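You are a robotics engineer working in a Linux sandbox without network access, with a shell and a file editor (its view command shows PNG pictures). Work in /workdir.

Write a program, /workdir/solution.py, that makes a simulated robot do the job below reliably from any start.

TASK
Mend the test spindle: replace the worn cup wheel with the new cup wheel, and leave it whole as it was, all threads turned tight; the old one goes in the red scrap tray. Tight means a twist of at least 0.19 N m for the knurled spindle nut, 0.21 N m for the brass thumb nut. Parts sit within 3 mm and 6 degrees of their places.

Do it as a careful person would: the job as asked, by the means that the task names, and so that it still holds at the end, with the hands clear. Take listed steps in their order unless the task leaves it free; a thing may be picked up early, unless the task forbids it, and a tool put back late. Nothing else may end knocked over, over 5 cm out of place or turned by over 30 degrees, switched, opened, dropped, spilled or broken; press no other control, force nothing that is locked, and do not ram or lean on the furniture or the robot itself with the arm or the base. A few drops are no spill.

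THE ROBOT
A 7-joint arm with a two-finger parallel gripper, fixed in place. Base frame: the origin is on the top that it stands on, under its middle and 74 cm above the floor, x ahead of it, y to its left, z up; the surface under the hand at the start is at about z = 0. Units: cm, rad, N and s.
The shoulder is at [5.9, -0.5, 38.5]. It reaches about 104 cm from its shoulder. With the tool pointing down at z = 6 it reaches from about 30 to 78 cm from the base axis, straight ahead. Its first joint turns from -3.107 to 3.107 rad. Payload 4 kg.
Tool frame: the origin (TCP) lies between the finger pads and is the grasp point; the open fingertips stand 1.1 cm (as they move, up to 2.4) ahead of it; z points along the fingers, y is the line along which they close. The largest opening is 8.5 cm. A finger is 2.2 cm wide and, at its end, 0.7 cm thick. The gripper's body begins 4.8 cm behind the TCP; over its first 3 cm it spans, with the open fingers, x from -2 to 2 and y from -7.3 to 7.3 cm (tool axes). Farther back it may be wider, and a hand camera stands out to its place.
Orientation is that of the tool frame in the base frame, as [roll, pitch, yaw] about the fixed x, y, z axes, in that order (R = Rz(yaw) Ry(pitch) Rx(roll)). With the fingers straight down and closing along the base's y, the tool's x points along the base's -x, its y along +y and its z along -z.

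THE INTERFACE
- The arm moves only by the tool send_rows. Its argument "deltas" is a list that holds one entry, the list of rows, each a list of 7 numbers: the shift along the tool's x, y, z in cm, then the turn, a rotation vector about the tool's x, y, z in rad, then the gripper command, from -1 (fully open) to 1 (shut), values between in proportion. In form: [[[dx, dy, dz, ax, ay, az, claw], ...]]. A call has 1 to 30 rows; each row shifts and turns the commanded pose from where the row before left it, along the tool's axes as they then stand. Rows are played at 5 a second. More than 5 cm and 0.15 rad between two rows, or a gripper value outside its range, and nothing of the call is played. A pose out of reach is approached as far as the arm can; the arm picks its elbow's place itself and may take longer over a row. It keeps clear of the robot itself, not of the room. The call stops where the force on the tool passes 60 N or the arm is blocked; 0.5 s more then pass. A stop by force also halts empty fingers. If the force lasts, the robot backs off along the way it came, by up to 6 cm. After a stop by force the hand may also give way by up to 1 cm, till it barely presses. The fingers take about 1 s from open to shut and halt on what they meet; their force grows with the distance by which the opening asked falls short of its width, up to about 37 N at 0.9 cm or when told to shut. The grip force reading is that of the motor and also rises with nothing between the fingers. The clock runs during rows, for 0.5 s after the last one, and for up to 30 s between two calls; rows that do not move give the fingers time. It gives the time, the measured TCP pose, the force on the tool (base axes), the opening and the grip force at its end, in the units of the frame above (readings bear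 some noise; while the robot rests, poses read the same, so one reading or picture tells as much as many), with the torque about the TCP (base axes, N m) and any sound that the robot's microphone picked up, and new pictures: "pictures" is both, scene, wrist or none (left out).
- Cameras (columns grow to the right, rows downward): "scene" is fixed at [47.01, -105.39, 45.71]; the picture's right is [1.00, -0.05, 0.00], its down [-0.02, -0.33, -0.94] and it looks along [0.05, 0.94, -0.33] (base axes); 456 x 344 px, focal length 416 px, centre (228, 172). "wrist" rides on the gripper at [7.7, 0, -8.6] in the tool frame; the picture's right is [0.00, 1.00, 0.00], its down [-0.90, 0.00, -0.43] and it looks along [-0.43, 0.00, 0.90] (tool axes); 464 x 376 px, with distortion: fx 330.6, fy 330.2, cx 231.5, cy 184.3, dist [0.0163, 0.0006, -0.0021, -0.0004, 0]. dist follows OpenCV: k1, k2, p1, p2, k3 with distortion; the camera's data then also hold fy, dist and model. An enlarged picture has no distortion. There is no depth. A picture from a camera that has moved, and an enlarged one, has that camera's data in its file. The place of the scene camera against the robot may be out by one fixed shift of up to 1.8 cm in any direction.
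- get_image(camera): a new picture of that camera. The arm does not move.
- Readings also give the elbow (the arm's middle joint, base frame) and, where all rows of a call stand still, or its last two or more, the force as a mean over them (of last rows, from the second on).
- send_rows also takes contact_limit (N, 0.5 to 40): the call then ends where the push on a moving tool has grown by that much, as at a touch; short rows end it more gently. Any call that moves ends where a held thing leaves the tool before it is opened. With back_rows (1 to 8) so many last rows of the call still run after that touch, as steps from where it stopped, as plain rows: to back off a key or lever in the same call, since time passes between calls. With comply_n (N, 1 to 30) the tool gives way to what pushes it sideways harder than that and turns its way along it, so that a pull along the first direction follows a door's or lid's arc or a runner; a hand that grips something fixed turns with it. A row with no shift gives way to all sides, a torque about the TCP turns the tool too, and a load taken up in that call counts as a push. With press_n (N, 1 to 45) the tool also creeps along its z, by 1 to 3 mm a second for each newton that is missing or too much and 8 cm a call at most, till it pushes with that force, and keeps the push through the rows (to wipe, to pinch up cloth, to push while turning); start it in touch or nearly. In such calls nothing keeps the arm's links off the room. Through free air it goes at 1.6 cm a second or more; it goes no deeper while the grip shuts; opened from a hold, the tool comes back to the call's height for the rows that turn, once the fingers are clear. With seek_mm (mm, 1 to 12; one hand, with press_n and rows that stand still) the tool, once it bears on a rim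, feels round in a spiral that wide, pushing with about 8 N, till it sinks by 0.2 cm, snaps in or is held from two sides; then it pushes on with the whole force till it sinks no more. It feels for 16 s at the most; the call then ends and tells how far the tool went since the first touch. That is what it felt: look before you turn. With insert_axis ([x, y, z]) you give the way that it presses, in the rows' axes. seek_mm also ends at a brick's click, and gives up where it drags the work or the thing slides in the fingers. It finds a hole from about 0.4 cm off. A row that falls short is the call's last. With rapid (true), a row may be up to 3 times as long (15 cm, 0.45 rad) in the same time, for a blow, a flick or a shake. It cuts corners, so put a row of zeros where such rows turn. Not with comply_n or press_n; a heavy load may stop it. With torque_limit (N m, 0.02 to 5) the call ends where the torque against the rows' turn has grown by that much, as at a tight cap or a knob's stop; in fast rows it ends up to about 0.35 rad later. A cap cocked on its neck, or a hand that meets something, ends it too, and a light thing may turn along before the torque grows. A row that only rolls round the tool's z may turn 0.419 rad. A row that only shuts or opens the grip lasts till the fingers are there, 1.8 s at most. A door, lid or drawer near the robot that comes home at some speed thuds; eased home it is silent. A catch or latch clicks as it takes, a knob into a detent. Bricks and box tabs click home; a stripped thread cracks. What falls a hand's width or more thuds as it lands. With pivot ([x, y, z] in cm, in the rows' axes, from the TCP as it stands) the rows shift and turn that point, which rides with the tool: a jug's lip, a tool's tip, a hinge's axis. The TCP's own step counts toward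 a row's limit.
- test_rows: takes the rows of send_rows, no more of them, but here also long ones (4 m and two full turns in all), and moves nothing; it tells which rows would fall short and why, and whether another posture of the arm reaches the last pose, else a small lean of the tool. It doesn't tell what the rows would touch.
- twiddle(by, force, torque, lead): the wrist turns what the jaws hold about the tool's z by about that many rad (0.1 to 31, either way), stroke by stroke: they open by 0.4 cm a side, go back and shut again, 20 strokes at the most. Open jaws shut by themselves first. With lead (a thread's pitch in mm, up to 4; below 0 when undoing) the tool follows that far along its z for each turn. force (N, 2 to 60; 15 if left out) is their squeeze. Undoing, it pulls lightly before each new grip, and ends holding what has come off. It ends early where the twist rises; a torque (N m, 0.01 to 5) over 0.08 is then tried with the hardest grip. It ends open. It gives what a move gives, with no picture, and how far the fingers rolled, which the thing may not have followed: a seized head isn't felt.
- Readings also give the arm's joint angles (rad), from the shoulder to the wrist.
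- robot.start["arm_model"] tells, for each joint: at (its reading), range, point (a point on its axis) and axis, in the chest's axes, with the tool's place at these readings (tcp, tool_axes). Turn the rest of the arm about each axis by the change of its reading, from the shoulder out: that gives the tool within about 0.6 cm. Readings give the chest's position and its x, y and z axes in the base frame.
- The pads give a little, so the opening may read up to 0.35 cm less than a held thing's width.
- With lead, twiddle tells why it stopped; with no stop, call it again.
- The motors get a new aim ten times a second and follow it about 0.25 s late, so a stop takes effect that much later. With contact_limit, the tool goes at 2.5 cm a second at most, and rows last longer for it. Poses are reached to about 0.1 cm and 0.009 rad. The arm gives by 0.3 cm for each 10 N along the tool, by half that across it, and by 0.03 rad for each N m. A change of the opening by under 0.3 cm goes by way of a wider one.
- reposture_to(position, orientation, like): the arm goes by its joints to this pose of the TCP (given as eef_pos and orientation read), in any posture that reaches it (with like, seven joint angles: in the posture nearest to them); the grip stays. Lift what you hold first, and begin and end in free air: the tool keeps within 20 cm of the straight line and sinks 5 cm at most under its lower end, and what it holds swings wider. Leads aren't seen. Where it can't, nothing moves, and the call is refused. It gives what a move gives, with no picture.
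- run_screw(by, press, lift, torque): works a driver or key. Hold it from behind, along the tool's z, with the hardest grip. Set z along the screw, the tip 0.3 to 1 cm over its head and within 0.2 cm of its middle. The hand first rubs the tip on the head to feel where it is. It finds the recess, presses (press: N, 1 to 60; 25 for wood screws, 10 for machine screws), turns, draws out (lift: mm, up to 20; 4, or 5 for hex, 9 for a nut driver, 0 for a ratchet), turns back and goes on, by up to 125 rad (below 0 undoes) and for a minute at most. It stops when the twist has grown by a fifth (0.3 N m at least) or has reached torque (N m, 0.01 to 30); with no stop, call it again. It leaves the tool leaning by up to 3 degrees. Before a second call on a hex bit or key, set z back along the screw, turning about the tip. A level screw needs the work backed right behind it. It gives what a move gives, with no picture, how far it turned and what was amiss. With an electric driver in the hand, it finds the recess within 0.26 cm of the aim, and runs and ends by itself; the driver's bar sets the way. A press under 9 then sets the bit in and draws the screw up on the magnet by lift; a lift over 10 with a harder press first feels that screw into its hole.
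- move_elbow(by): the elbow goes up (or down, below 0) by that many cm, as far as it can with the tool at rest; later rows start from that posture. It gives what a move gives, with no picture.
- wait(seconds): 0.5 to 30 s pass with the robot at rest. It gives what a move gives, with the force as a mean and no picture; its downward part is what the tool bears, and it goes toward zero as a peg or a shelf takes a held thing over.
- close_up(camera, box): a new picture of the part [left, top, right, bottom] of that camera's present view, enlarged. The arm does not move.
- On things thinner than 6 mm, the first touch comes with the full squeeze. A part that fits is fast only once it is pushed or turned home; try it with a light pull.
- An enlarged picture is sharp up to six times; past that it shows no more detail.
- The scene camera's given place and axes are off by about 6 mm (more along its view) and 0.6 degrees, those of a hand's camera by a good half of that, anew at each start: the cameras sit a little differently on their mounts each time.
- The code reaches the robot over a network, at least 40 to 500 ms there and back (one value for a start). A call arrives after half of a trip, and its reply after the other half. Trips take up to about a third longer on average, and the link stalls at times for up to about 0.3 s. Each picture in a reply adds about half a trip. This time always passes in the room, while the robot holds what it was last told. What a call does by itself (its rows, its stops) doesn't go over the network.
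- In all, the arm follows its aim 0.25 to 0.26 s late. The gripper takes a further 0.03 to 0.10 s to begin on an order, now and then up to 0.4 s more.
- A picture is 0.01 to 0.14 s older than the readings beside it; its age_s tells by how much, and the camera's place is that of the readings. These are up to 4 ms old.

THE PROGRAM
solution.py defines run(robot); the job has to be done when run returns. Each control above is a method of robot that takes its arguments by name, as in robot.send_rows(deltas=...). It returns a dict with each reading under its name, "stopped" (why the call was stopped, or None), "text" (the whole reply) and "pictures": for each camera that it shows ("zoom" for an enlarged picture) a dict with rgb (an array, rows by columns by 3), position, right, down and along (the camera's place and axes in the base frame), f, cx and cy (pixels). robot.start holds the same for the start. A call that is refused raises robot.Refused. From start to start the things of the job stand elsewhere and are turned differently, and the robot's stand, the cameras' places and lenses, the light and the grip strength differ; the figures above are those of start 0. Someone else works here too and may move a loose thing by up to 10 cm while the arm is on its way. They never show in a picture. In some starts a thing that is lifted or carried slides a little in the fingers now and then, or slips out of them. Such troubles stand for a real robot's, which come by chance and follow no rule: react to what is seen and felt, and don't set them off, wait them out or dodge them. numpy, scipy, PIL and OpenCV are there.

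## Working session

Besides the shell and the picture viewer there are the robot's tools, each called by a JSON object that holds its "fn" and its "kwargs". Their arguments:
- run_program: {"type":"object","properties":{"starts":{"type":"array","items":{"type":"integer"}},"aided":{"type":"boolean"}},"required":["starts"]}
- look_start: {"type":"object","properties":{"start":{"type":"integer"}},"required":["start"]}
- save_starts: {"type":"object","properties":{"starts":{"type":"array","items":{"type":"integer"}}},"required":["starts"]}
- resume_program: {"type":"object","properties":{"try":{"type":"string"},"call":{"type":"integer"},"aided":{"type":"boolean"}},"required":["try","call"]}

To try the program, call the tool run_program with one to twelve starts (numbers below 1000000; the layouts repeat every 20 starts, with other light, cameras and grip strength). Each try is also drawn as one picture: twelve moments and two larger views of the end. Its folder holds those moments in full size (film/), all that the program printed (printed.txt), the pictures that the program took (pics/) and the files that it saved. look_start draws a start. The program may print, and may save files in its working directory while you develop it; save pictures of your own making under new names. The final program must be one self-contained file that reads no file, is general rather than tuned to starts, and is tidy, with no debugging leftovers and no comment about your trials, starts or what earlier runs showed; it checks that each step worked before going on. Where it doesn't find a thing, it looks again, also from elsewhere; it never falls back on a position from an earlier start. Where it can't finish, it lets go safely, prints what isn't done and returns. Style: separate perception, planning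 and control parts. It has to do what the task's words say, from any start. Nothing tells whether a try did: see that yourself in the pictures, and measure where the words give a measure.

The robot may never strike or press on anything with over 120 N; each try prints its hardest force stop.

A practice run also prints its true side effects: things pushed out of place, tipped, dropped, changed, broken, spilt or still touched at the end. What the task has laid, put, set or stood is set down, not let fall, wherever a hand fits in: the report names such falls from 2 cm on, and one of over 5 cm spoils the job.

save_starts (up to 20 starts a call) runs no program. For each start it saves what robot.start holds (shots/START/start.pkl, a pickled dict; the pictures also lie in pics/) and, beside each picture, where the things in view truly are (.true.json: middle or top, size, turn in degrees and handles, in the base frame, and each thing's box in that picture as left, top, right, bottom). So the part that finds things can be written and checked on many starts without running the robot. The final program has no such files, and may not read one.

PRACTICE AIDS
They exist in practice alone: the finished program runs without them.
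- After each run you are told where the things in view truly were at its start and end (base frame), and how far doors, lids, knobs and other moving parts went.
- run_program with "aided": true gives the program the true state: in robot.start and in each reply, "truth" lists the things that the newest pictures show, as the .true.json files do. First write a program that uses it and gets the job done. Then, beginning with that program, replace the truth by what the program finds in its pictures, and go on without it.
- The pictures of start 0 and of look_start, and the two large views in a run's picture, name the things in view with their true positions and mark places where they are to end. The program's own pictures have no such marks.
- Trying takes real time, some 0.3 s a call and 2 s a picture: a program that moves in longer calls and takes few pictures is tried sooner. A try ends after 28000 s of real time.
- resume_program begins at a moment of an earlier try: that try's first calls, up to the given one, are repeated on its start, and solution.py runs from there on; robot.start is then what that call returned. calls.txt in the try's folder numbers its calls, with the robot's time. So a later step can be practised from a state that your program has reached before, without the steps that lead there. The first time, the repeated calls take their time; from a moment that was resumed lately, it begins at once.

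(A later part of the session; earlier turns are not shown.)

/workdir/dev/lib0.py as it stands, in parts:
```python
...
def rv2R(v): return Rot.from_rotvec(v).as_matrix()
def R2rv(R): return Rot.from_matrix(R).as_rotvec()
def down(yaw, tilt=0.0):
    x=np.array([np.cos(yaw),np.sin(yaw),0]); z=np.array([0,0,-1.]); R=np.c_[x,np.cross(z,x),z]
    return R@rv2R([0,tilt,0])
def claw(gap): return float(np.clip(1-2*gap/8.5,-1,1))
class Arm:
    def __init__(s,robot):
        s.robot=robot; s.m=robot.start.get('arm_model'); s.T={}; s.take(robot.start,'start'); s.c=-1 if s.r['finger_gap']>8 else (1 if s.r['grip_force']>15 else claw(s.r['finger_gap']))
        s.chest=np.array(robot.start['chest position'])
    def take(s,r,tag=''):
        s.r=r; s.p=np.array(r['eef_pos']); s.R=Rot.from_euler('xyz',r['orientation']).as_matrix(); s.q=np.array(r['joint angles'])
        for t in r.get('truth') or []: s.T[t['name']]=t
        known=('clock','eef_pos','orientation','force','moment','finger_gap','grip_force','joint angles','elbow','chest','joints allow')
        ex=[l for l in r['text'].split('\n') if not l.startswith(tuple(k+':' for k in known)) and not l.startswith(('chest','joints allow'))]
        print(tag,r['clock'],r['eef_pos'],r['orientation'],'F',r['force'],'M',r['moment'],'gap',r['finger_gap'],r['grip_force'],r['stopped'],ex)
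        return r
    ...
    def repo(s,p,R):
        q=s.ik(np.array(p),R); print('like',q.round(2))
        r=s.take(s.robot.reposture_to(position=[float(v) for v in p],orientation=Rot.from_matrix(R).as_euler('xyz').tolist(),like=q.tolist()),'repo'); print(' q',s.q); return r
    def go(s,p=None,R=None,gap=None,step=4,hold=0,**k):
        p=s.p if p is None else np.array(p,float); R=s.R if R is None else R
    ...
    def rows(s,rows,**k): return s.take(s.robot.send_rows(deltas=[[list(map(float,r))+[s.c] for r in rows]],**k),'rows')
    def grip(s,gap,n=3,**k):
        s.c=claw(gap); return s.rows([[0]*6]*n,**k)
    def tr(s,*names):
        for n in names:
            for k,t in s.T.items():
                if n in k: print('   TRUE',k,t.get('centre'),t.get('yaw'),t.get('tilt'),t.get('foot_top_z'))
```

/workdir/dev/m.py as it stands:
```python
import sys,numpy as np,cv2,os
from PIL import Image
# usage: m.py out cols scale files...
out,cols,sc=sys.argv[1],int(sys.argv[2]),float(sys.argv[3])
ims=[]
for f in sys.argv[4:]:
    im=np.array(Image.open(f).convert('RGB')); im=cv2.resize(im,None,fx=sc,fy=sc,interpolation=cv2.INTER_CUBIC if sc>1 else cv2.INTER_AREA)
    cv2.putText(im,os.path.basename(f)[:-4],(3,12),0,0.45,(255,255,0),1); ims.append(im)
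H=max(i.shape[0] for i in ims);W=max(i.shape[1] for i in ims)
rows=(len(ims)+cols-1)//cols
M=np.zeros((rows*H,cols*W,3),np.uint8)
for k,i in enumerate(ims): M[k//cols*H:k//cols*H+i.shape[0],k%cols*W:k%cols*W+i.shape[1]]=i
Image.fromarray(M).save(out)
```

View /workdir/dev/a.png

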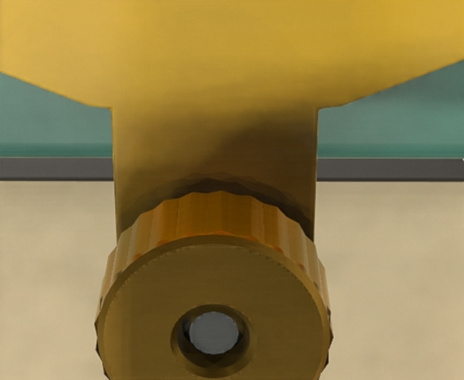

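```bash
cd /workdir; python3 - <<'E'
import pickle
s=open('dev/lib0.py').read()
i=s.index('    def go(');j=s.index('    def grip(')
s=s[:i]+'''    def sync(s): s.cp=s.p.copy(); s.cR=s.R.copy()
    def go(s,p=None,R=None,gap=None,step=4,hold=0,**k):
        p=s.cp if p is None else np.array(p,float); R=s.cR if R is None else R
        if gap is not None: s.c=claw(gap)
        rv=R2rv(s.cR.T@R); n=int(max(np.linalg.norm(p-s.cp)/step,np.linalg.norm(rv)/0.14))+1
        n=min(n,30-hold)
        rows=[];Rc=s.cR
        for i in range(n):
            rows.append([*map(float,Rc.T@(p-s.cp)/n),*map(float,rv/n),s.c]); Rc=Rc@rv2R(rv/n)
        rows+=[[0]*6+[s.c]]*hold
        r=s.take(s.robot.send_rows(deltas=[rows],**k),'go%s'%p.round(2).tolist())
        s.cp,s.cR=p.copy(),R.copy()
        if r['stopped'] or 'press_n' in k or 'comply_n' in k: s.sync()
        return r
    def z(s,z,**k): return s.go([s.cp[0],s.cp[1],z],**k)
    def tw(s,**k):
        r=s.take(s.robot.twiddle(**k),'tw'); s.sync(); print(' q',s.q); return r
    def rows(s,rows,**k): return s.take(s.robot.send_rows(deltas=[[list(map(float,r))+[s.c] for r in rows]],**k),'rows')
    def look(s,*names):
        r=s.robot.get_image(camera='wrist'); s.last=r['pictures']['wrist']
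        for t in r.get('truth') or []: s.T[t['name']]=t
        s.tr(*names)
    def zoom(s,P,rad,cam='wrist'):
        if cam=='wrist':
            d=s.R.T@(np.array(P)-s.p)-[7.7,0,-8.6]; v=np.array([[0,1,0],[-.9026,0,-.4305],[-.4305,0,.9026]])@d; f,c,W,H=330.6,(231.5,184.3),464,376
        else:
            z=s.scene; v=np.array([z['right'],z['down'],z['along']])@(np.array(P)-z['position']); f,c,W,H=z['f'],(z['cx'],z['cy']),456,344
        u=v[:2]/v[2]*f+c; r=rad/v[2]*f
        r=s.robot.close_up(camera=cam,box=[int(max(0,u[0]-1.23*r)),int(max(0,u[1]-r)),int(min(W,u[0]+1.23*r)),int(min(H,u[1]+r))])
        for t in r.get('truth') or []: s.T[t['name']]=t
'''+s[j:]
s=s.replace("print(' q',s.q); return r\n    def sync","print(' q',s.q); s.cp=np.array(p,float); s.cR=R; return r\n    def sync")
m=pickle.load(open('shots/1/start.pkl','rb'))['arm_model']
s=s.replace("s.m=robot.start.get('arm_model')","s.m=robot.start.get('arm_model') or %r"%m)
s=s.replace("        s.chest=np","        s.sync(); s.scene=robot.get_image(camera='scene'); s.T.update({t['name']:t for t in s.scene.get('truth') or []}); s.scene=s.scene['pictures']['scene']\n        s.chest=np")
open('dev/lib0.py','w').write(s)
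E
cat > dev/e.py <<'E'
def run(robot):
    a=Arm(robot)
    b=np.array([39.8,-23.1,0]); o=np.array([48,-23.1,0]); Z=np.array([0,0,1.])
    az=-0.55; U=down(az-np.pi/2); M=down(az)
    def park(P,z0,gap,R):
        a.go([*P,a.cp[2]],R); a.z(z0+1.0); a.z(z0-0.5,step=0.15,contact_limit=3); a.grip(gap,2); a.z(z0+6,hold=2)
    def undo(lead):
        for i in range(4):
            r=a.tw(by=-31,force=30,torque=0.6,lead=-lead)
            if r['stopped']: break
    a.repo(b+28*Z,U); a.z(15.7,gap=4.5,hold=2); undo(1.25)
    a.z(21,step=1); a.go(R=M,hold=2); a.zoom(a.p-1.5*Z,3); a.tr('brass')
    park([36,-7],2.7,4.5,M); a.zoom([36,-7,1],3); a.zoom([36,-7,1],5,'scene'); a.tr('brass')
    a.z(22); a.go(o+22*Z,down(-np.pi/2),gap=5); a.z(15.8,hold=2); a.grip(0); a.look(); a.z(18,step=0.5); a.z(27,step=1.5,hold=3); a.look('hood'); a.zoom(a.p-5*Z,10,'scene')
    park([52,2],10.5,5,down(-np.pi/2)); a.z(25); a.look('hood')
    a.go(o+23*Z,U,gap=5.2,hold=2); a.look(); a.zoom(o+10*Z,6); a.zoom(o+10*Z,8,'scene')
    a.z(12.5,hold=2); undo(1.5)
    a.z(20,step=1); a.go(R=M,hold=2); a.zoom(a.p-1.5*Z,3); a.tr('knurled')
    park([36,2],2.7,5.2,M); a.zoom([36,2,1],3); a.zoom([36,2,1],5,'scene'); a.tr('knurled')
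    a.z(22); a.go(o+20*Z,down(0),gap=4,hold=2); a.zoom(o+9*Z,6); a.zoom(o+10*Z,6,'scene')
    a.z(10.5,contact_limit=5,hold=2); a.grip(0); a.zoom(a.p-1.5*Z,3); a.z(21,step=1,hold=2); a.zoom(a.p-1.5*Z,3); a.zoom(a.p-1.5*Z,5,'scene'); a.tr('flange')
    park([64,-9],3.3,4.5,down(0)); a.zoom([64,-9,1],3); a.zoom([64,-9,1],5,'scene'); a.tr('flange')
    a.z(22); a.go(o+20*Z,down(0),gap=3.5,hold=2); a.zoom(o+9*Z,6)
    a.go(o+[0,4.4,20]); a.z(10.0,contact_limit=5,hold=2); a.grip(0); a.look(); a.z(23,step=0.7,hold=3); a.look('worn')
    a.go([15,-29,23],down(0)); a.zoom(o+9*Z,8,'scene')
    print(' '*3000)
E
cat dev/lib0.py dev/e.py > solution.py
```

```text
(no output)
```

{"fn": "run_program", "kwargs": {"starts": [1], "aided": true}}

```text
start 1: the program ran to its end; ended at 638 s after 80 calls; force stops 0; side effects: ts worn is still touched; picture: runs/007_start1/film.png
truly, at the start (base frame, cm): new cup wheel middle [73.6, -25.6, 2.0], turned 79.0 degrees; wheel flange middle [48.0, -23.1, 8.5], turned 180.0 degrees; wheel hood middle [48.0, -24.6, 10.5], turned 180.0 degrees; knurled spindle nut middle [48.0, -23.1, 10.9], turned 180.0 degrees; brass thumb nut middle [39.8, -23.1, 13.9], turned 180.0 degrees; worn cup wheel middle [48.0, -23.1, 8.0], turned 180.0 degrees; scrap top [12.0, -24.6, 0.4], turned 180.0 degrees
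truly, at the end (base frame, cm): new cup wheel middle [73.6, -25.6, 2.0], turned 79.0 degrees; wheel flange middle [15.0, -33.6, 21.7], turned -178.0 degrees; wheel hood middle [52.1, 0.5, 5.2], turned 180.0 degrees; knurled spindle nut middle [63.2, -8.7, 1.8], turned 179.0 degrees; brass thumb nut middle [43.9, 2.2, 8.6], turned 118.0 degrees; worn cup wheel middle [15.0, -33.5, 21.2], turned -178.0 degrees; scrap top [12.0, -24.6, 0.4], turned 180.0 degrees; red scrap tray middle [12.0, -24.6, 1.5], turned 180.0 degrees; welded test plate middle [22.0, -2.1, 0.7], turned -176.0 degrees
```

```bash
cd /workdir; D=$(ls -d runs/* | tail -1); grep -E 'TRUE|^tw|^rows|contact|push| q' $D/printed.txt | cut -c1-260; ls $D/pics/*.png | wc -l; python3 dev/m.py dev/a.png 4 1 $(ls $D/pics/*.png | tail -n +4 | head -12);  python3 dev/m.py dev/b.png 4 1 $(ls $D/pics/*.png | tail -n +16 | head -12)
```

```text
 q [-0.572  0.382  0.04   1.822 -0.017  0.941 -1.499]
tw 69.1 [39.8, -23.09, 16.01] [-3.141, 0.006, -2.999] F [0.6, 1.0, 0.3] M [-0.03, 0.03, -0.02] gap 4.17 0.1 None ['mean force: [0.02, -0.01, 0.08]', 'fingers rolled: -14.835', 'strokes: 5']
 q [-1.255  0.897 -1.044  1.943  0.997  0.932  2.979]
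tw 138.4 [39.79, -23.06, 16.27] [3.14, -0.002, 3.1] F [0.5, -0.5, 0.4] M [0.0, 0.02, 0.01] gap 4.17 0.0 None ['mean force: [0.19, 0.19, -0.16]', 'fingers rolled: -12.392', 'strokes: 5']
 q [-1.201  0.829 -0.934  1.936  0.892  0.864  2.88 ]
tw 208.7 [39.84, -23.1, 16.53] [-3.133, 0.0, 3.1] F [-0.5, -0.2, -0.2] M [0.03, 0.01, -0.02] gap 4.17 0.1 None ['mean force: [-0.05, -0.26, 0.06]', 'fingers rolled: -12.566', 'strokes: 5']
 q [-1.176  0.799 -0.895  1.941  0.866  0.84   2.897]
tw 254.7 [39.85, -23.21, 16.58] [3.142, 0.0, 2.04] F [-0.1, -0.2, -0.2] M [0.01, 0.0, 0.03] gap 4.17 0.0 the twist at the wrist rose to the torque asked for ['mean force: [0.16, -0.05, -0.2]', 'fingers rolled: -4.887', 'strokes: 4', 'stopped: the twist at the 
 q [-1.033  0.693 -0.634  1.939  0.618  0.712  2.065]
   TRUE brass thumb nut [39.8, -23.1, 14.7] 120.0 0 [13.8, 15.6]
rows 269.8 [36.05, -7.05, 2.18] [3.14, 0.0, -0.555] F [0.0, 0.6, 0.2] M [-0.01, 0.01, 0.05] gap 4.48 0.2 None ['mean force: [-0.23, 0.1, 0.87]']
   TRUE brass thumb nut [39.8, -23.1, 14.7] 120.0 0 [13.8, 15.6]
rows 279.3 [48.05, -22.96, 15.77] [3.14, 0.005, -1.564] F [0.3, 0.7, 1.4] M [0.08, 0.12, -0.11] gap 2.4 35.4 None ['mean force: [-0.37, -0.21, 0.4]']
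   TRUE wheel hood [48.1, -24.6, 21.6] 180.0 2 [16.1, 27.1]
rows 294.1 [51.96, 2.07, 10.69] [-3.142, 0.002, -1.566] F [0.4, -0.2, 0.2] M [0.01, 0.02, 0.01] gap 5.04 0.1 None ['mean force: [-0.18, -0.09, -0.3]']
   TRUE wheel hood [52.1, 0.5, 5.2] 180.0 0 [0.0, 10.3]
tw 368.5 [48.05, -23.12, 13.25] [3.138, 0.002, 3.114] F [0.5, 0.4, 1.1] M [0.0, -0.02, -0.01] gap 5.36 0.1 None ['mean force: [-0.31, 0.06, 0.16]', 'fingers rolled: -14.661', 'strokes: 5']
 q [-1.014  0.963 -0.864  1.71   0.902  0.915  2.882]
tw 440.6 [47.92, -23.09, 13.52] [-3.135, -0.002, 3.112] F [-0.5, 1.0, 0.7] M [0.0, 0.0, -0.04] gap 5.42 0.0 None ['mean force: [0.06, 0.07, 0.11]', 'fingers rolled: -12.566', 'strokes: 5']
 q [-0.993  0.941 -0.833  1.716  0.878  0.902  2.89 ]
tw 513.1 [48.03, -23.12, 14.01] [3.14, -0.002, 3.11] F [-1.0, 0.1, -0.5] M [-0.03, -0.01, 0.03] gap 5.42 0.0 None ['mean force: [-0.02, -0.08, 0.0]', 'fingers rolled: -12.566', 'strokes: 5']
 q [-0.998  0.934 -0.836  1.705  0.855  0.911  2.911]
tw 573.6 [47.96, -23.15, 14.22] [3.142, -0.007, 0.846] F [0.8, 0.3, 0.2] M [0.01, 0.0, 0.01] gap 5.36 0.1 the twist at the wrist rose to the torque asked for ['mean force: [-0.08, 0.08, 0.12]', 'fingers rolled: -6.964', 'strokes: 5', 'stopped: the twist at the
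 q [-0.688  0.761 -0.276  1.723  0.284  0.696  1.112]
   TRUE knurled spindle nut [48.0, -23.1, 11.9] -62.0 0 [10.9, 13.0]
rows 586.9 [36.08, 2.06, 2.17] [-3.14, 0.0, -0.551] F [0.2, -0.3, 0.2] M [0.0, 0.01, 0.02] gap 5.19 0.0 None ['mean force: [-0.15, 0.31, -0.25]']
   TRUE knurled spindle nut [48.0, -23.1, 11.9] -62.0 0 [10.9, 13.0]
rows 600.7 [47.97, -23.12, 10.17] [-3.141, 0.0, -0.002] F [1.2, -0.5, 0.3] M [0.02, -0.02, 0.01] gap 3.72 32.2 None ['mean force: [0.34, -0.53, -0.21]']
   TRUE wheel flange [48.0, -23.1, 8.5] 180.0 0 [7.2, 9.8]
rows 612.9 [64.0, -9.05, 2.61] [-3.141, 0.0, -0.002] F [-0.6, 0.2, -0.5] M [0.03, 0.03, -0.02] gap 4.54 0.0 None ['mean force: [-0.01, -0.07, -0.37]']
   TRUE wheel flange [48.0, -23.1, 8.5] 180.0 0 [7.2, 9.8]
rows 628.2 [48.17, -18.8, 10.0] [-3.14, 0.003, -0.005] F [-1.7, 0.6, 0.7] M [0.05, 0.0, -0.15] gap 1.36 35.5 None ['mean force: [-1.48, 0.71, 0.61]']
   TRUE worn cup wheel [48.2, -23.0, 21.2] -178.0 0 [19.1, 23.2]
27
```

View /workdir/dev/a.png

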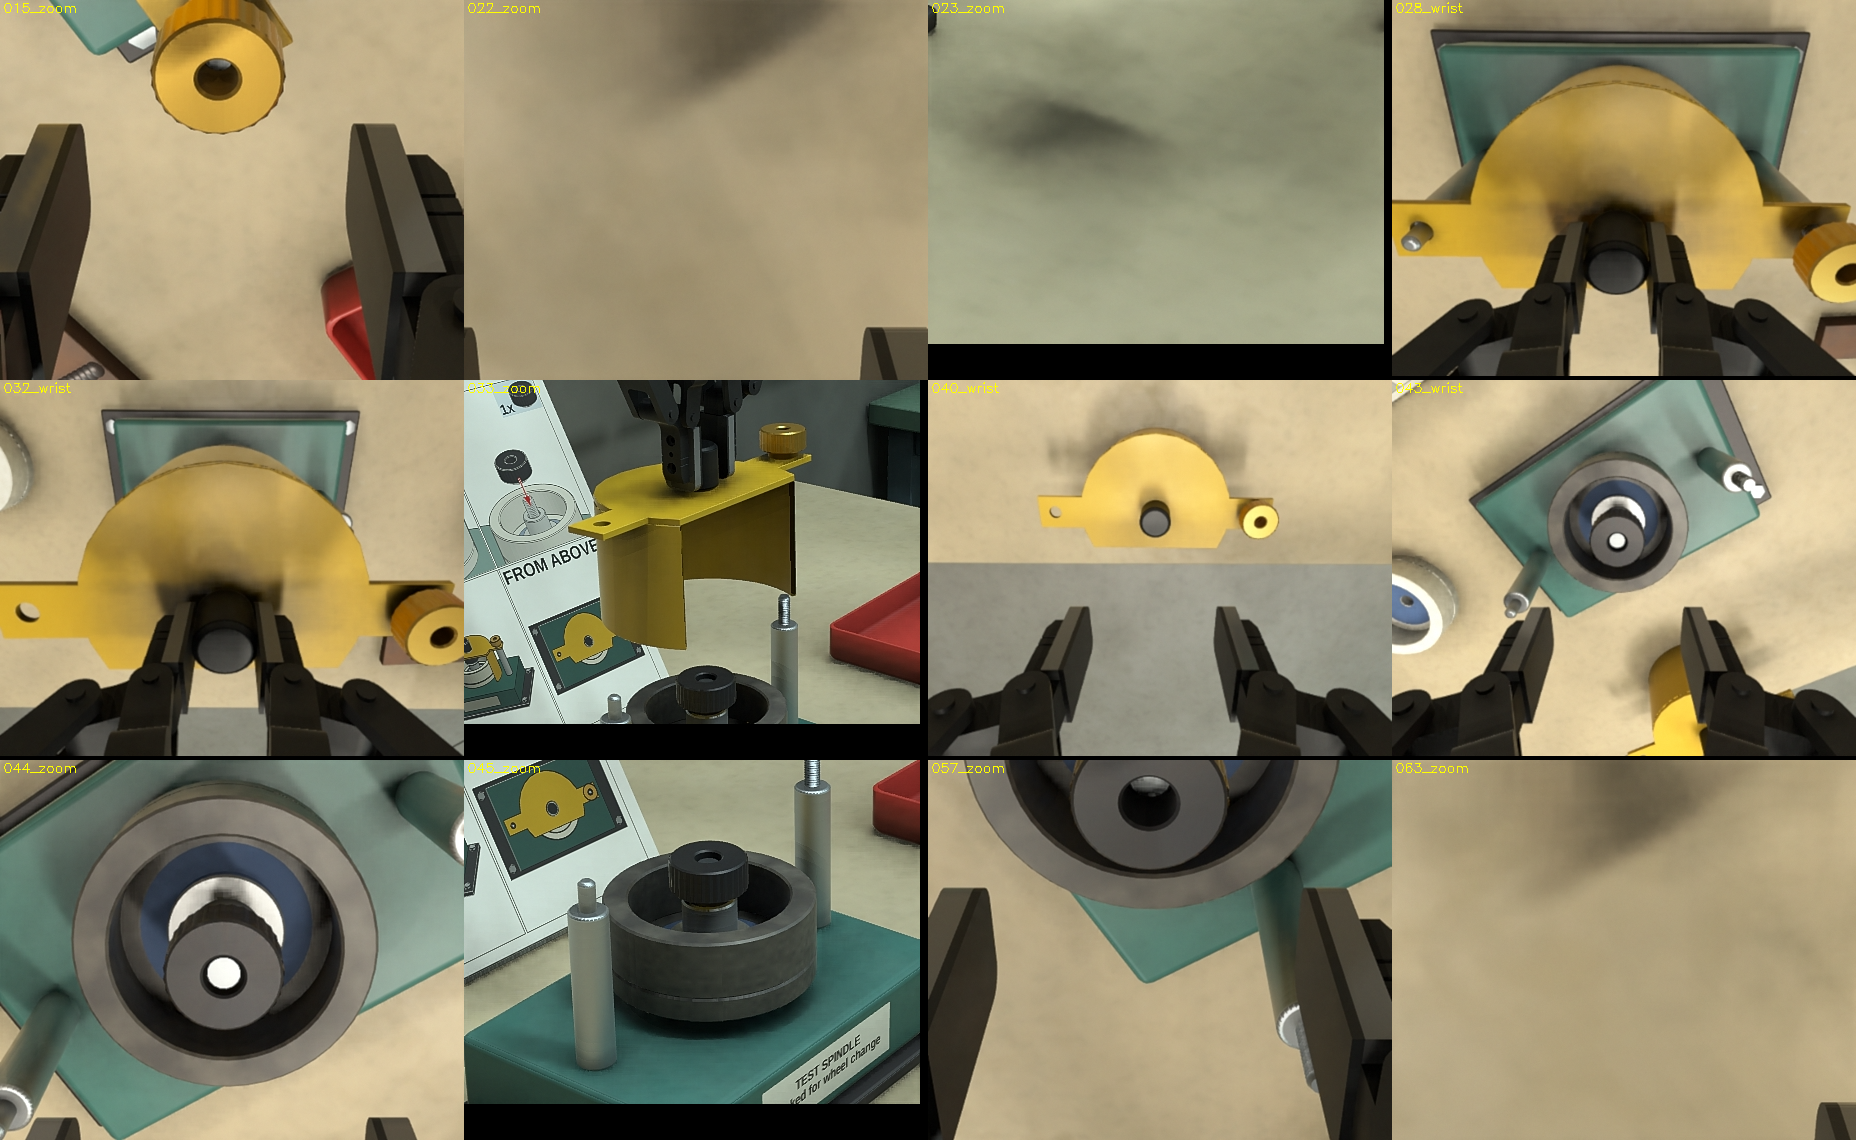

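View /workdir/dev/b.png

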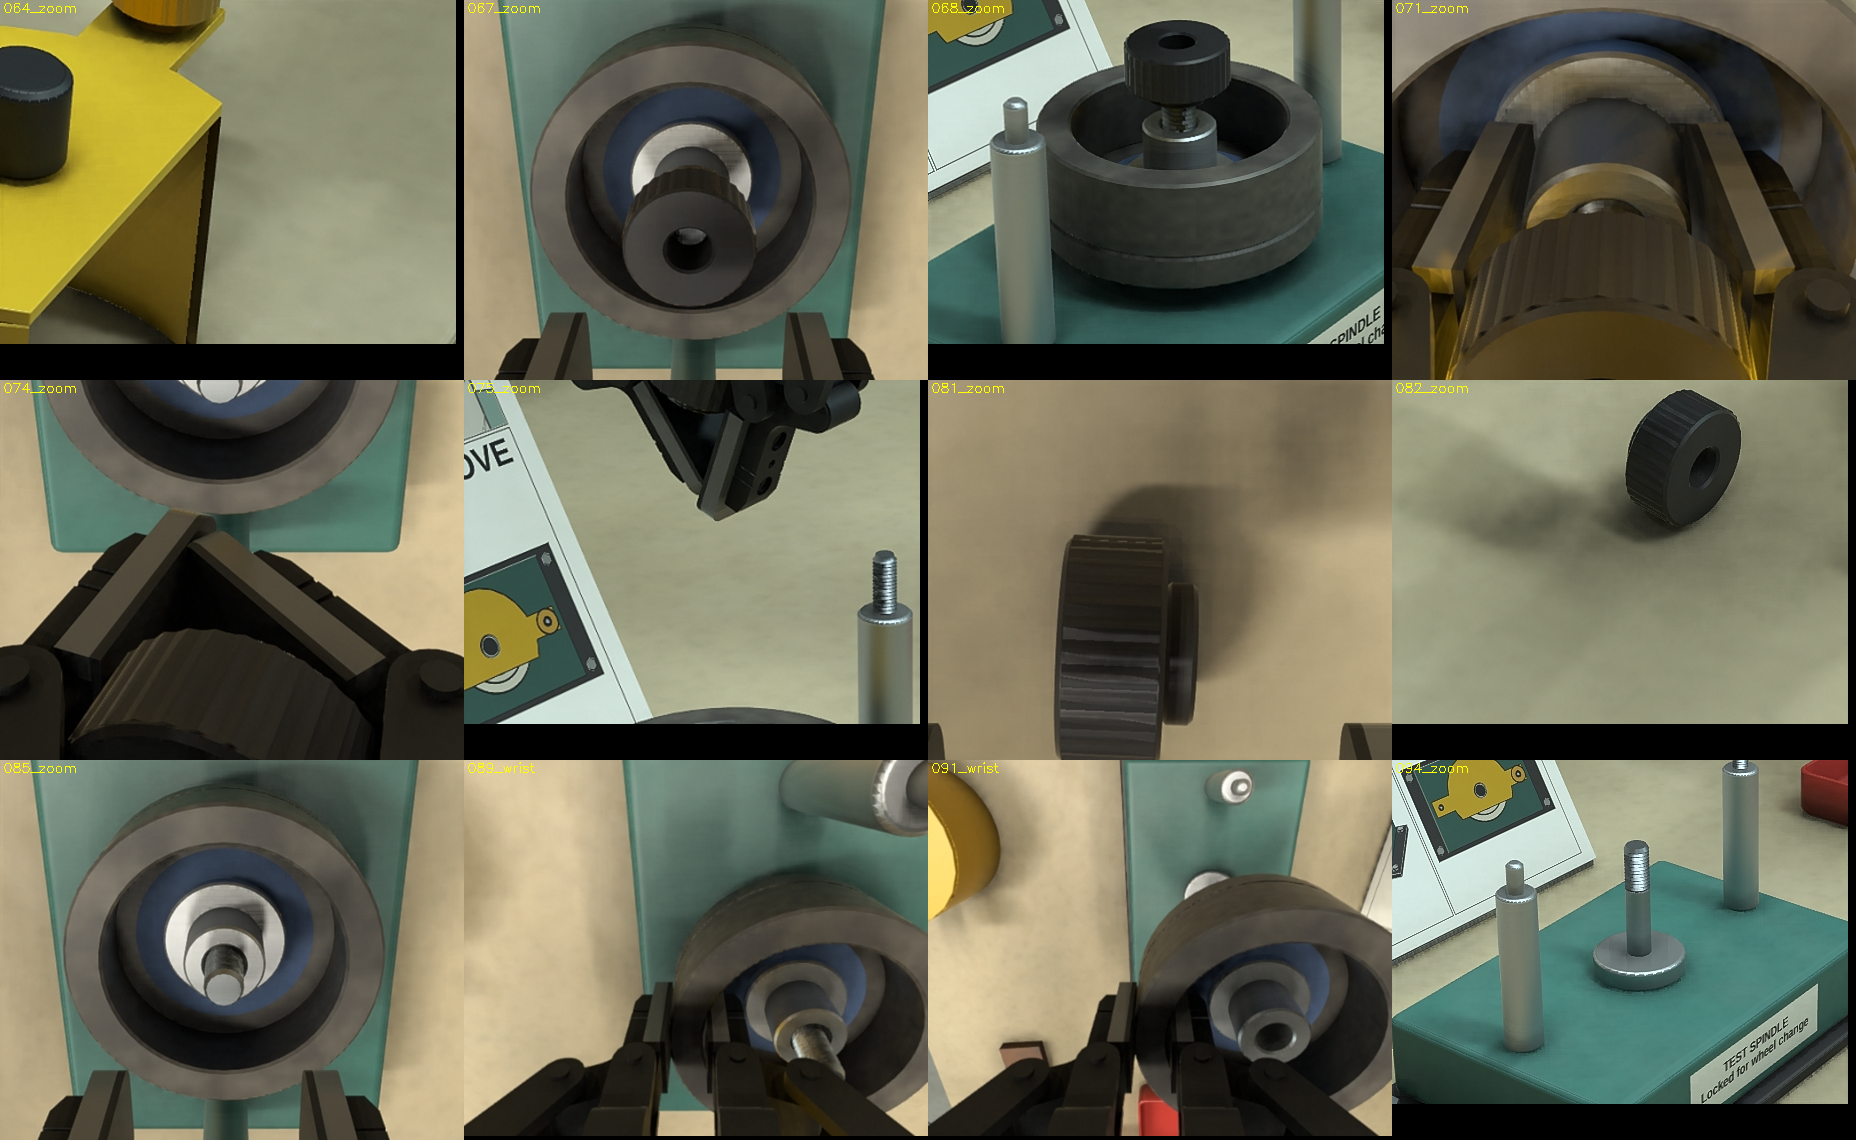

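```bash
cd /workdir; grep -n twiddle runs/007_start1/calls.txt; grep -E "^go\[52" runs/007_start1/printed.txt | cut -c1-300
```

```text
4:4 69.1 s twiddle
5:5 138.4 s twiddle
6:6 208.7 s twiddle
7:7 254.7 s twiddle
39:39 368.5 s twiddle
40:40 440.6 s twiddle
41:41 513.1 s twiddle
42:42 573.6 s twiddle
go[52.0, 2.0, 27.0] 287.7 [52.17, 1.93, 26.81] [-3.142, 0.002, -1.566] F [-0.1, 0.2, -3.0] M [0.06, -0.04, -0.02] gap 2.4 35.6 None []
go[52.0, 2.0, 11.5] 290.0 [52.02, 2.16, 11.54] [-3.142, 0.002, -1.566] F [0.3, -0.1, -3.4] M [0.02, -0.06, 0.0] gap 2.4 35.7 None []
go[52.0, 2.0, 10.0] 292.6 [51.94, 2.06, 10.67] [-3.142, 0.002, -1.566] F [-0.5, 0.1, -4.3] M [0.09, -0.03, 0.0] gap 2.4 36.0 stopped in row 9: the force on the tool changed by as much as was asked; the commanded pose now lies on the row's line, as far along as the tool got ["stopped in row 9: the fo
```

```bash
cd /workdir; tail -5 runs/007_start1/printed.txt | cut -c1-200; python3 - <<'E'
s=open('dev/lib0.py').read()
s=s.replace("if r['stopped'] or 'press_n' in k or 'comply_n' in k: s.sync()","""if 'seek_mm' in k or 'comply_n' in k or 'torque_limit' in k and r['stopped']: s.sync()
        elif r['stopped'] or 'press_n' in k: s.cp[2]=s.p[2]""")
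s=s.replace("r['stopped'],ex)","[e[:230] for e in ex])")
open('dev/lib0.py','w').write(s)
E
cat > dev/e.py <<'E'
def run(robot):
    a=Arm(robot)
    b=np.array([39.8,-23.1,0]); o=np.array([48,-23.1,0]); Z=np.array([0,0,1.])
    a.c=claw(4.2)
    a.go(b+16.5*Z,down(0.5)); a.go(R=down(-2.2),hold=2); print(a.q); a.look('brass')
    a.grip(0,4); h=-2.2
    for i in range(12):
        h+=0.35; a.go(a.cp+Z*0.125*0.35/6.28,down(h),hold=3); a.look('brass')
    a.grip(4.2,2); a.look('brass'); a.go(R=down(0));a.go(R=down(-2.2),hold=2);a.grip(0,4); h=-2.2
    for i in range(8):
        h+=0.5; a.go(a.cp+Z*0.125*0.5/6.28,down(h),hold=3); a.look('brass')
    a.z(a.cp[2]+0.3,hold=3);a.look('brass')
    a.z(a.cp[2]+0.3,hold=3);a.look('brass')
    print(' '*3000)
E
cat dev/lib0.py dev/e.py > solution.py
```

```text
rows 628.2 [48.17, -18.8, 10.0] [-3.14, 0.003, -0.005] F [-1.7, 0.6, 0.7] M [0.05, 0.0, -0.15] gap 1.36 35.5 None ['mean force: [-1.48, 0.71, 0.61]']
go[48.24, -18.75, 23.0] 634.4 [48.25, -18.69, 23.19] [-3.14, 0.0, 0.0] F [0.2, 0.0, -5.1] M [0.2, 0.0, 0.03] gap 1.36 35.7 None ['mean force: [-0.09, 0.03, -5.09]']
   TRUE worn cup wheel [48.2, -23.0, 21.2] -178.0 0 [19.1, 23.2]
go[15.0, -29.0, 23.0] 637.3 [14.99, -29.2, 23.2] [-3.14, -0.002, -0.002] F [0.1, -1.2, -5.2] M [0.22, 0.05, -0.02] gap 1.36 35.7 None []
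                                                                                                                                                                                                        
```

{"fn": "resume_program", "kwargs": {"try": "runs/007_start1", "call": 6, "aided": true}}

```text
start 1: the program ran to its end; ended at 284 s after 54 calls; force stops 0; side effects: ts thumb is still touched; picture: runs/008_start1/film.png
truly, at the start (base frame, cm): new cup wheel middle [73.6, -25.6, 2.0], turned 79.0 degrees; wheel flange middle [48.0, -23.1, 8.5], turned 180.0 degrees; wheel hood middle [48.0, -24.6, 10.5], turned 180.0 degrees; knurled spindle nut middle [48.0, -23.1, 10.9], turned 180.0 degrees; brass thumb nut middle [39.8, -23.1, 13.9], turned 180.0 degrees; worn cup wheel middle [48.0, -23.1, 8.0], turned 180.0 degrees; scrap top [12.0, -24.6, 0.4], turned 180.0 degrees
truly, at the end (base frame, cm): new cup wheel middle [73.6, -25.6, 2.0], turned 79.0 degrees; wheel flange middle [48.0, -23.1, 8.5], turned 180.0 degrees; wheel hood middle [48.0, -24.6, 10.4], turned 180.0 degrees; knurled spindle nut middle [48.0, -23.1, 10.9], turned 180.0 degrees; brass thumb nut middle [39.8, -23.0, 15.1], turned 48.0 degrees; worn cup wheel middle [48.0, -23.1, 8.0], turned 180.0 degrees; scrap top [12.0, -24.6, 0.4], turned 180.0 degrees; spindle leaflet middle [53.5, -49.3, 13.3], turned 176.0 degrees; welded test plate middle [22.0, -2.1, 0.7], turned -176.0 degrees; red scrap tray middle [12.0, -24.6, 1.5], turned 180.0 degrees
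```

```bash
cd /workdir; D=$(ls -d runs/* | tail -1); cat > dev/p.sh <<'E'
D=${1:-$(ls -d runs/* | tail -1)}
sed -E 's/ F \[[^]]*\](.*mean force)/\1/; s/mean force: /mF/; s/, /,/g; s/   TRUE [a-z ]*/  T /; s/ +$//' $D/printed.txt | cut -c1-330
E
bash dev/p.sh
```

```text
start 208.7 [39.81,-23.09,16.51] [-3.133,0.0,3.1] M [-0.03,0.01,0.02] gap 4.2 0.1 ['mF[0.05,0.2,-0.04]','fingers rolled: -12.566','strokes: 5']
go[39.8,-23.1,16.5] 213.7 [39.82,-23.08,16.54] [3.137,0.002,0.501] F [0.0,0.5,0.6] M [-0.01,-0.06,0.01] gap 4.2 0.1 []
go[39.8,-23.1,16.5] 218.8 [39.8,-23.06,16.53] [-3.136,-0.002,-2.192] M [0.01,0.0,0.01] gap 4.2 0.1 ['mF[0.21,0.35,0.11]']
[-0.227  0.628  0.536  1.979 -0.508  0.663 -1.107]
  T [39.8,-23.1,14.7] -61.0 0 [13.8,15.6]
rows 221.1 [39.81,-23.07,16.54] [-3.136,-0.002,-2.192] M [0.02,0.03,0.03] gap 2.78 35.9 ['mF[-0.06,0.18,-0.02]']
go[39.8,-23.1,16.51] 223.0 [39.8,-23.05,16.53] [-3.138,-0.002,-1.848] M [-0.02,0.02,0.02] gap 2.78 35.5 ['mF[0.3,-0.24,0.15]']
  T [39.8,-23.1,14.7] -42.0 0 [13.8,15.6]
go[39.8,-23.1,16.51] 225.3 [39.8,-23.05,16.54] [-3.14,-0.003,-1.497] M [0.0,-0.01,-0.01] gap 2.78 36.2 ['mF[0.09,-0.03,0.31]']
  T [39.8,-23.1,14.7] -22.0 0 [13.7,15.6]
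go[39.8,-23.1,16.52] 227.5 [39.81,-23.09,16.54] [3.14,-0.004,-1.147] M [0.0,-0.02,0.0] gap 2.78 35.9 ['mF[-0.69,0.24,0.21]']
  T [39.8,-23.1,14.7] -1.0 0 [13.7,15.6]
go[39.8,-23.1,16.53] 229.8 [39.8,-23.08,16.54] [3.138,-0.003,-0.799] M [0.0,0.02,0.01] gap 2.78 34.6 ['mF[-0.62,0.18,0.08]']
  T [39.8,-23.1,14.7] 18.0 0 [13.7,15.6]
go[39.8,-23.1,16.53] 232.1 [39.79,-23.11,16.54] [3.136,0.0,-0.452] M [0.01,-0.01,0.0] gap 2.78 35.7 ['mF[-0.68,0.12,-0.31]']
  T [39.8,-23.1,14.7] 38.0 0 [13.7,15.6]
go[39.8,-23.1,16.54] 234.3 [39.78,-23.12,16.54] [3.14,0.0,-0.099] M [0.02,0.03,0.01] gap 2.78 35.7 ['mF[-0.11,0.57,-0.06]']
  T [39.8,-23.1,14.7] 59.0 0 [13.7,15.6]
go[39.8,-23.1,16.55] 236.6 [39.79,-23.1,16.54] [3.138,0.001,0.252] M [-0.02,-0.01,-0.02] gap 2.78 36.0 ['mF[-0.15,-0.31,0.15]']
  T [39.8,-23.1,14.7] 79.0 0 [13.7,15.6]
go[39.8,-23.1,16.56] 238.9 [39.78,-23.09,16.54] [3.136,0.002,0.601] M [0.0,-0.02,-0.04] gap 2.78 36.5 ['mF[-0.02,0.24,0.2]']
  T [39.8,-23.1,14.7] 99.0 0 [13.7,15.6]
go[39.8,-23.1,16.56] 241.2 [39.8,-23.11,16.54] [3.14,0.004,0.953] M [-0.03,0.02,-0.02] gap 2.78 35.4 ['mF[-0.35,-0.21,0.02]']
  T [39.8,-23.1,14.7] 119.0 0 [13.7,15.6]
go[39.8,-23.1,16.57] 243.4 [39.8,-23.1,16.54] [3.14,0.005,1.3] M [-0.01,0.01,0.03] gap 2.78 36.1 ['mF[-0.08,0.26,0.37]']
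  T [39.8,-23.1,14.7] 139.0 0 [13.7,15.6]
go[39.8,-23.1,16.58] 245.7 [39.78,-23.1,16.54] [-3.14,0.002,1.651] M [0.0,0.02,0.0] gap 2.78 36.4 ['mF[0.07,-0.06,0.17]']
  T [39.8,-23.1,14.7] 159.0 0 [13.7,15.6]
go[39.8,-23.1,16.58] 247.9 [39.79,-23.1,16.54] [3.141,0.003,1.998] M [0.02,-0.01,0.02] gap 2.78 35.6 ['mF[-0.02,-0.05,0.39]']
  T [39.8,-23.1,14.7] 179.0 0 [13.7,15.6]
rows 249.5 [39.79,-23.1,16.53] [3.141,0.003,1.998] M [0.0,0.01,-0.02] gap 4.19 0.0 ['mF[-0.02,0.04,0.36]']
  T [39.8,-23.1,14.7] 179.0 0 [13.8,15.6]
go[39.8,-23.1,16.58] 253.6 [39.82,-23.11,16.51] [3.138,0.0,0.002] F [-0.1,-0.1,0.5] M [-0.01,0.02,-0.02] gap 4.19 0.1 []
go[39.8,-23.1,16.58] 257.9 [39.84,-23.04,16.48] [-3.136,0.0,-2.195] M [0.02,0.0,0.01] gap 4.19 0.0 ['mF[0.03,-0.17,0.43]']
rows 260.1 [39.84,-23.04,16.59] [-3.134,0.0,-2.196] M [0.01,0.01,0.0] gap 2.8 36.0 ['mF[-0.07,0.19,-0.09]']
go[39.8,-23.1,16.59] 262.2 [39.81,-23.08,16.59] [-3.138,0.0,-1.702] M [0.0,0.01,0.03] gap 2.8 36.0 ['mF[0.38,0.15,0.39]']
  T [39.8,-23.1,14.7] -153.0 0 [13.7,15.6]
go[39.8,-23.1,16.6] 264.7 [39.81,-23.08,16.59] [3.14,0.002,-1.203] M [0.02,-0.01,0.04] gap 2.8 35.6 ['mF[-1.38,1.27,0.85]']
  T [39.8,-23.1,14.7] -124.0 1 [13.7,15.6]
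go[39.8,-23.1,16.61] 267.3 [39.79,-23.07,16.59] [3.14,0.002,-0.7] M [0.02,0.01,0.03] gap 2.8 35.5 ['mF[-1.39,0.6,2.59]']
  T [39.8,-23.1,14.7] -95.0 1 [13.7,15.6]
go[39.8,-23.1,16.62] 269.8 [39.77,-23.09,16.6] [3.14,0.001,-0.197] M [0.02,0.05,0.02] gap 2.8 36.4 ['mF[-1.97,0.15,3.07]']
  T [39.8,-23.1,14.7] -66.0 1 [13.7,15.6]
go[39.8,-23.1,16.63] 272.2 [39.76,-23.1,16.6] [3.138,0.002,0.302] M [0.01,0.09,0.01] gap 2.8 36.0 ['mF[-2.22,-1.34,0.42]']
  T [39.8,-23.1,14.7] -38.0 1 [13.7,15.6]
go[39.8,-23.1,16.64] 274.7 [39.78,-23.11,16.61] [3.138,0.005,0.799] M [-0.03,0.04,0.02] gap 2.8 35.4 ['mF[-2.77,-1.82,-0.04]']
  T [39.8,-23.1,14.7] -9.0 1 [13.7,15.6]
go[39.8,-23.1,16.65] 277.2 [39.8,-23.13,16.6] [-3.14,0.005,1.297] M [0.0,0.01,0.01] gap 2.8 35.8 ['mF[-0.95,-0.58,0.18]']
  T [39.8,-23.1,14.7] 19.0 1 [13.7,15.6]
go[39.8,-23.1,16.66] 279.7 [39.84,-23.12,16.61] [-3.138,0.007,1.798] M [0.01,0.08,-0.03] gap 2.8 35.5 ['mF[-2.5,-1.23,2.31]']
  T [39.8,-23.1,14.7] 48.0 0 [13.7,15.6]
go[39.8,-23.1,16.96] 281.5 [39.81,-23.1,16.75] [-3.14,0.009,1.798] M [-0.04,0.01,0.04] gap 2.8 35.3 ['mF[-1.15,-3.13,-1.33]']
  T [39.8,-23.1,14.8] 48.0 1 [13.9,15.7]
go[39.8,-23.1,17.26] 283.4 [39.82,-23.09,17.06] [-3.138,0.007,1.798] M [-0.05,0.04,-0.01] gap 2.8 36.1 ['mF[-1.26,-2.46,-1.37]']
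  T [39.8,-23.0,15.1] 48.0 1 [14.2,16.0]
```

```bash
cd /workdir; tail -3 runs/008_start1/calls.txt; cat > dev/e.py <<'E'
def run(robot):
    a=Arm(robot)
    b=np.array([39.8,-23.1,0]); o=np.array([48,-23.1,0]); Z=np.array([0,0,1.])
    def roll(by,n,lead=0.125,**k):
        r=a.rows([[0,0,lead*by/6.283/n,0,0,by/n]]*n+[[0]*6]*2,**k)
        h=np.arctan2(a.R[1,0],a.R[0,0]); a.cR=down(h); a.cp[2]=a.p[2]; return r
    a.go(b+18.5*Z,down(1.8),hold=2); a.zoom(a.p-1.5*Z,2.5); a.tr('brass')
    a.z(16,step=0.1,contact_limit=3); a.look('brass')
    for i in range(11):
        r=roll(4.2,14,torque_limit=0.1)
        if r['stopped']: break
        if i<2:
            z=a.cp[2]; a.z(z+0.5,step=0.1,contact_limit=5); a.z(z); a.look('brass')
        a.c=claw(4.2); robot.send_rows(deltas=[[[0]*6+[a.c]]+[[0,0,0,0,0,-4.2/11,a.c]]*11+[[0]*6+[a.c]]*2+[[0]*6+[1]]]); a.c=1
    a.look('brass'); a.grip(0,4)
    for i in range(12):
        r=roll(0.03,1)
        if abs(r['moment'][2])>0.45: break
    a.look('brass')
    a.take(robot.wait(seconds=1))
    a.take(robot.wait(seconds=1))
    a.grip(4.2); a.look('brass')
    print(' '*3000)
E
cat dev/lib0.py dev/e.py > solution.py
```

```text
58 281.7 s get_image
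59 283.4 s send_rows
60 283.6 s get_image
```

{"fn": "resume_program", "kwargs": {"try": "runs/008_start1", "call": 59, "aided": true}}

```text
start 1: the program ran to its end; ended at 414 s after 49 calls; force stops 0; side effects: none; picture: runs/009_start1/film.png
truly, at the start (base frame, cm): new cup wheel middle [73.6, -25.6, 2.0], turned 79.0 degrees; wheel flange middle [48.0, -23.1, 8.5], turned 180.0 degrees; wheel hood middle [48.0, -24.6, 10.5], turned 180.0 degrees; knurled spindle nut middle [48.0, -23.1, 10.9], turned 180.0 degrees; brass thumb nut middle [39.8, -23.1, 13.9], turned 180.0 degrees; worn cup wheel middle [48.0, -23.1, 8.0], turned 180.0 degrees; scrap top [12.0, -24.6, 0.4], turned 180.0 degrees
truly, at the end (base frame, cm): new cup wheel middle [73.6, -25.6, 2.0], turned 79.0 degrees; wheel flange middle [48.0, -23.1, 8.5], turned 180.0 degrees; wheel hood middle [48.0, -24.6, 10.5], turned 180.0 degrees; knurled spindle nut middle [48.0, -23.1, 10.9], turned 180.0 degrees; brass thumb nut middle [39.8, -23.1, 13.9], turned 26.0 degrees; worn cup wheel middle [48.0, -23.1, 8.0], turned 180.0 degrees; scrap top [12.0, -24.6, 0.4], turned 180.0 degrees; spindle leaflet middle [53.5, -49.3, 13.3], turned 176.0 degrees; welded test plate middle [22.0, -2.1, 0.7], turned -176.0 degrees; red scrap tray middle [12.0, -24.6, 1.5], turned 180.0 degrees
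```

```bash
cd /workdir; bash dev/p.sh
```

```text
start 283.4 [39.82,-23.09,17.04] [-3.138,0.007,1.798] M [-0.09,0.04,0.02] gap 2.8 35.5 ['mF[-1.06,-2.28,-1.43]']
go[39.8,-23.1,18.5] 285.0 [39.84,-22.96,18.57] [3.14,-0.004,1.798] M [0.03,0.0,0.03] gap 2.8 35.4 ['mF[0.13,0.22,-0.59]']
  T [39.8,-22.9,16.6] 48.0 1 [15.7,17.6]
go[39.8,-23.1,16.0] 290.4 [39.79,-23.15,16.62] [3.14,-0.004,1.798] F [-0.9,-1.3,0.3] M [-0.05,0.03,-0.03] gap 2.77 35.4 ["stopped in row 21: the force on the tool changed by as much as was asked; the commanded pose now lies on the row's line,as far along as the tool got"]
  T [39.8,-23.1,14.7] 49.0 0 [13.8,15.6]
rows 295.0 [39.83,-23.07,16.55] [-3.142,0.005,-2.396] M [-0.09,-0.22,-0.04] gap 2.77 35.7 ['mF[-0.41,-0.36,2.34]']
go[39.8,-23.1,17.05] 296.7 [39.83,-23.07,16.55] [3.14,0.004,-2.395] F [-0.1,0.6,-1.2] M [-0.12,-0.18,-0.02] gap 2.77 36.0 ["stopped in row 5: the force on the tool changed by as much as was asked; the commanded pose now lies on the row's line,as far along as the tool got"]
go[39.8,-23.1,16.55] 297.6 [39.83,-23.07,16.55] [3.14,0.004,-2.395] M [-0.16,-0.2,-0.04] gap 2.77 36.2 ['mF[-0.7,0.59,-0.1]']
  T [39.8,-23.1,14.6] 169.0 0 [13.7,15.5]
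rows 308.1 [39.75,-23.15,16.47] [-3.14,0.007,-2.407] M [-0.12,-0.11,0.02] gap 2.77 35.4 ['mF[-1.09,-3.53,-0.05]']
go[39.8,-23.1,16.97] 310.1 [39.75,-23.15,16.47] [-3.14,0.007,-2.411] F [-0.5,-0.6,-0.2] M [-0.01,-0.01,-0.02] gap 2.77 36.3 ["stopped in row 6: the force on the tool changed by as much as was asked; the commanded pose now lies on the row's line,as far along as the tool got"]
go[39.8,-23.1,16.47] 311.0 [39.75,-23.15,16.47] [-3.138,0.005,-2.401] M [-0.02,-0.03,-0.02] gap 2.77 35.7 ['mF[-1.08,-2.35,0.01]']
  T [39.8,-23.1,14.5] -71.0 0 [13.6,15.4]
rows 321.1 [39.79,-23.12,16.43] [-3.14,0.004,-2.398] M [0.04,-0.12,-0.02] gap 2.77 36.4 ['mF[-0.7,0.17,0.24]']
rows 330.9 [39.8,-23.11,16.32] [-3.141,0.007,-2.396] M [0.01,-0.05,-0.06] gap 2.77 35.2 ['mF[-0.18,-0.25,0.47]']
rows 340.5 [39.76,-23.14,16.22] [-3.14,0.004,-2.403] M [0.0,-0.07,0.02] gap 2.77 36.0 ['mF[-2.36,-0.77,2.76]']
rows 350.7 [39.75,-23.14,16.08] [3.141,0.004,-2.401] M [-0.13,-0.11,0.0] gap 2.77 35.7 ['mF[-2.21,-1.06,2.72]']
rows 360.8 [39.78,-23.12,15.84] [-3.14,0.009,-2.4] M [-0.02,0.01,-0.01] gap 2.74 35.4 ['mF[-3.23,-1.39,0.07]']
rows 371.3 [39.77,-23.11,15.78] [3.141,0.005,-2.402] M [-0.08,-0.18,-0.02] gap 2.72 35.3 ['mF[-0.38,-0.7,2.76]']
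rows 381.0 [39.82,-23.08,15.69] [-3.14,0.007,-2.405] M [0.06,0.03,0.01] gap 2.72 35.6 ['mF[-2.03,1.65,5.2]']
rows 388.6 [39.8,-23.08,15.52] [3.14,-0.01,1.545] F [-0.9,-1.6,1.5] M [-0.08,-0.02,-0.13] gap 2.72 35.6 ['stopped in row 3: the torque grew by the amount asked; the commanded pose is now the measured one']
  T [39.8,-23.1,13.9] 42.0 0 [13.0,14.8]
rows 390.4 [39.81,-23.08,15.52] [3.141,-0.012,1.55] M [-0.03,-0.03,-0.07] gap 2.72 35.1 ['mF[-0.13,0.73,0.2]']
rows 391.7 [39.81,-23.08,15.52] [-3.141,-0.012,1.525] M [0.03,0.01,0.07] gap 2.72 36.0 ['mF[0.18,0.11,0.63]']
rows 393.1 [39.81,-23.08,15.52] [-3.141,-0.012,1.494] M [0.03,-0.01,-0.01] gap 2.72 35.9 ['mF[-0.04,-0.42,0.0]']
rows 394.4 [39.81,-23.08,15.52] [3.141,-0.012,1.468] M [0.12,-0.13,0.01] gap 2.72 35.6 ['mF[0.0,-0.4,0.58]']
rows 395.8 [39.81,-23.08,15.52] [3.142,-0.014,1.435] M [0.08,-0.08,0.13] gap 2.7 35.5 ['mF[2.07,1.24,0.04]']
rows 397.1 [39.81,-23.08,15.52] [3.14,-0.014,1.405] M [-0.08,0.11,0.12] gap 2.7 36.1 ['mF[1.13,0.42,0.97]']
rows 398.4 [39.81,-23.09,15.52] [3.14,-0.014,1.375] M [-0.06,0.06,0.23] gap 2.7 35.7 ['mF[0.12,-0.16,0.77]']
rows 399.7 [39.81,-23.09,15.51] [3.14,-0.015,1.351] M [-0.05,0.07,0.24] gap 2.7 35.9 ['mF[0.09,-0.31,0.02]']
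rows 401.0 [39.81,-23.08,15.51] [3.14,-0.016,1.316] M [-0.05,0.08,0.27] gap 2.7 35.7 ['mF[0.44,-0.06,0.38]']
rows 403.1 [39.82,-23.07,15.52] [-3.14,-0.01,1.287] M [0.04,-0.18,0.1] gap 2.7 36.8 ['mF[0.06,-0.37,-0.51]']
rows 404.5 [39.82,-23.07,15.52] [-3.141,-0.012,1.258] M [0.11,0.21,0.16] gap 2.7 36.0 ['mF[1.8,1.52,-1.22]']
rows 405.8 [39.81,-23.09,15.52] [3.14,-0.014,1.234] M [0.05,-0.01,0.32] gap 2.71 35.7 ['mF[2.25,1.82,-0.44]']
rows 407.2 [39.81,-23.1,15.52] [3.14,-0.016,1.206] M [0.05,-0.06,0.25] gap 2.71 35.9 ['mF[1.2,3.58,-0.9]']
  T [39.8,-23.1,13.9] 26.0 0 [13.0,14.8]
 409.3 [39.81,-23.1,15.52] [-3.141,-0.016,1.197] M [-0.08,-0.19,0.26] gap 2.71 35.4 ['mF[1.44,3.5,-0.58]']
 411.1 [39.81,-23.1,15.53] [-3.141,-0.016,1.195] M [-0.06,-0.25,0.18] gap 2.71 35.9 ['mF[1.7,3.46,-0.63]']
rows 413.4 [39.79,-23.16,15.59] [-3.137,-0.009,1.195] M [-0.02,0.0,0.03] gap 4.2 0.0 ['mF[0.13,0.23,-0.33]']
  T [39.8,-23.1,13.9] 26.0 0 [13.0,14.8]
```

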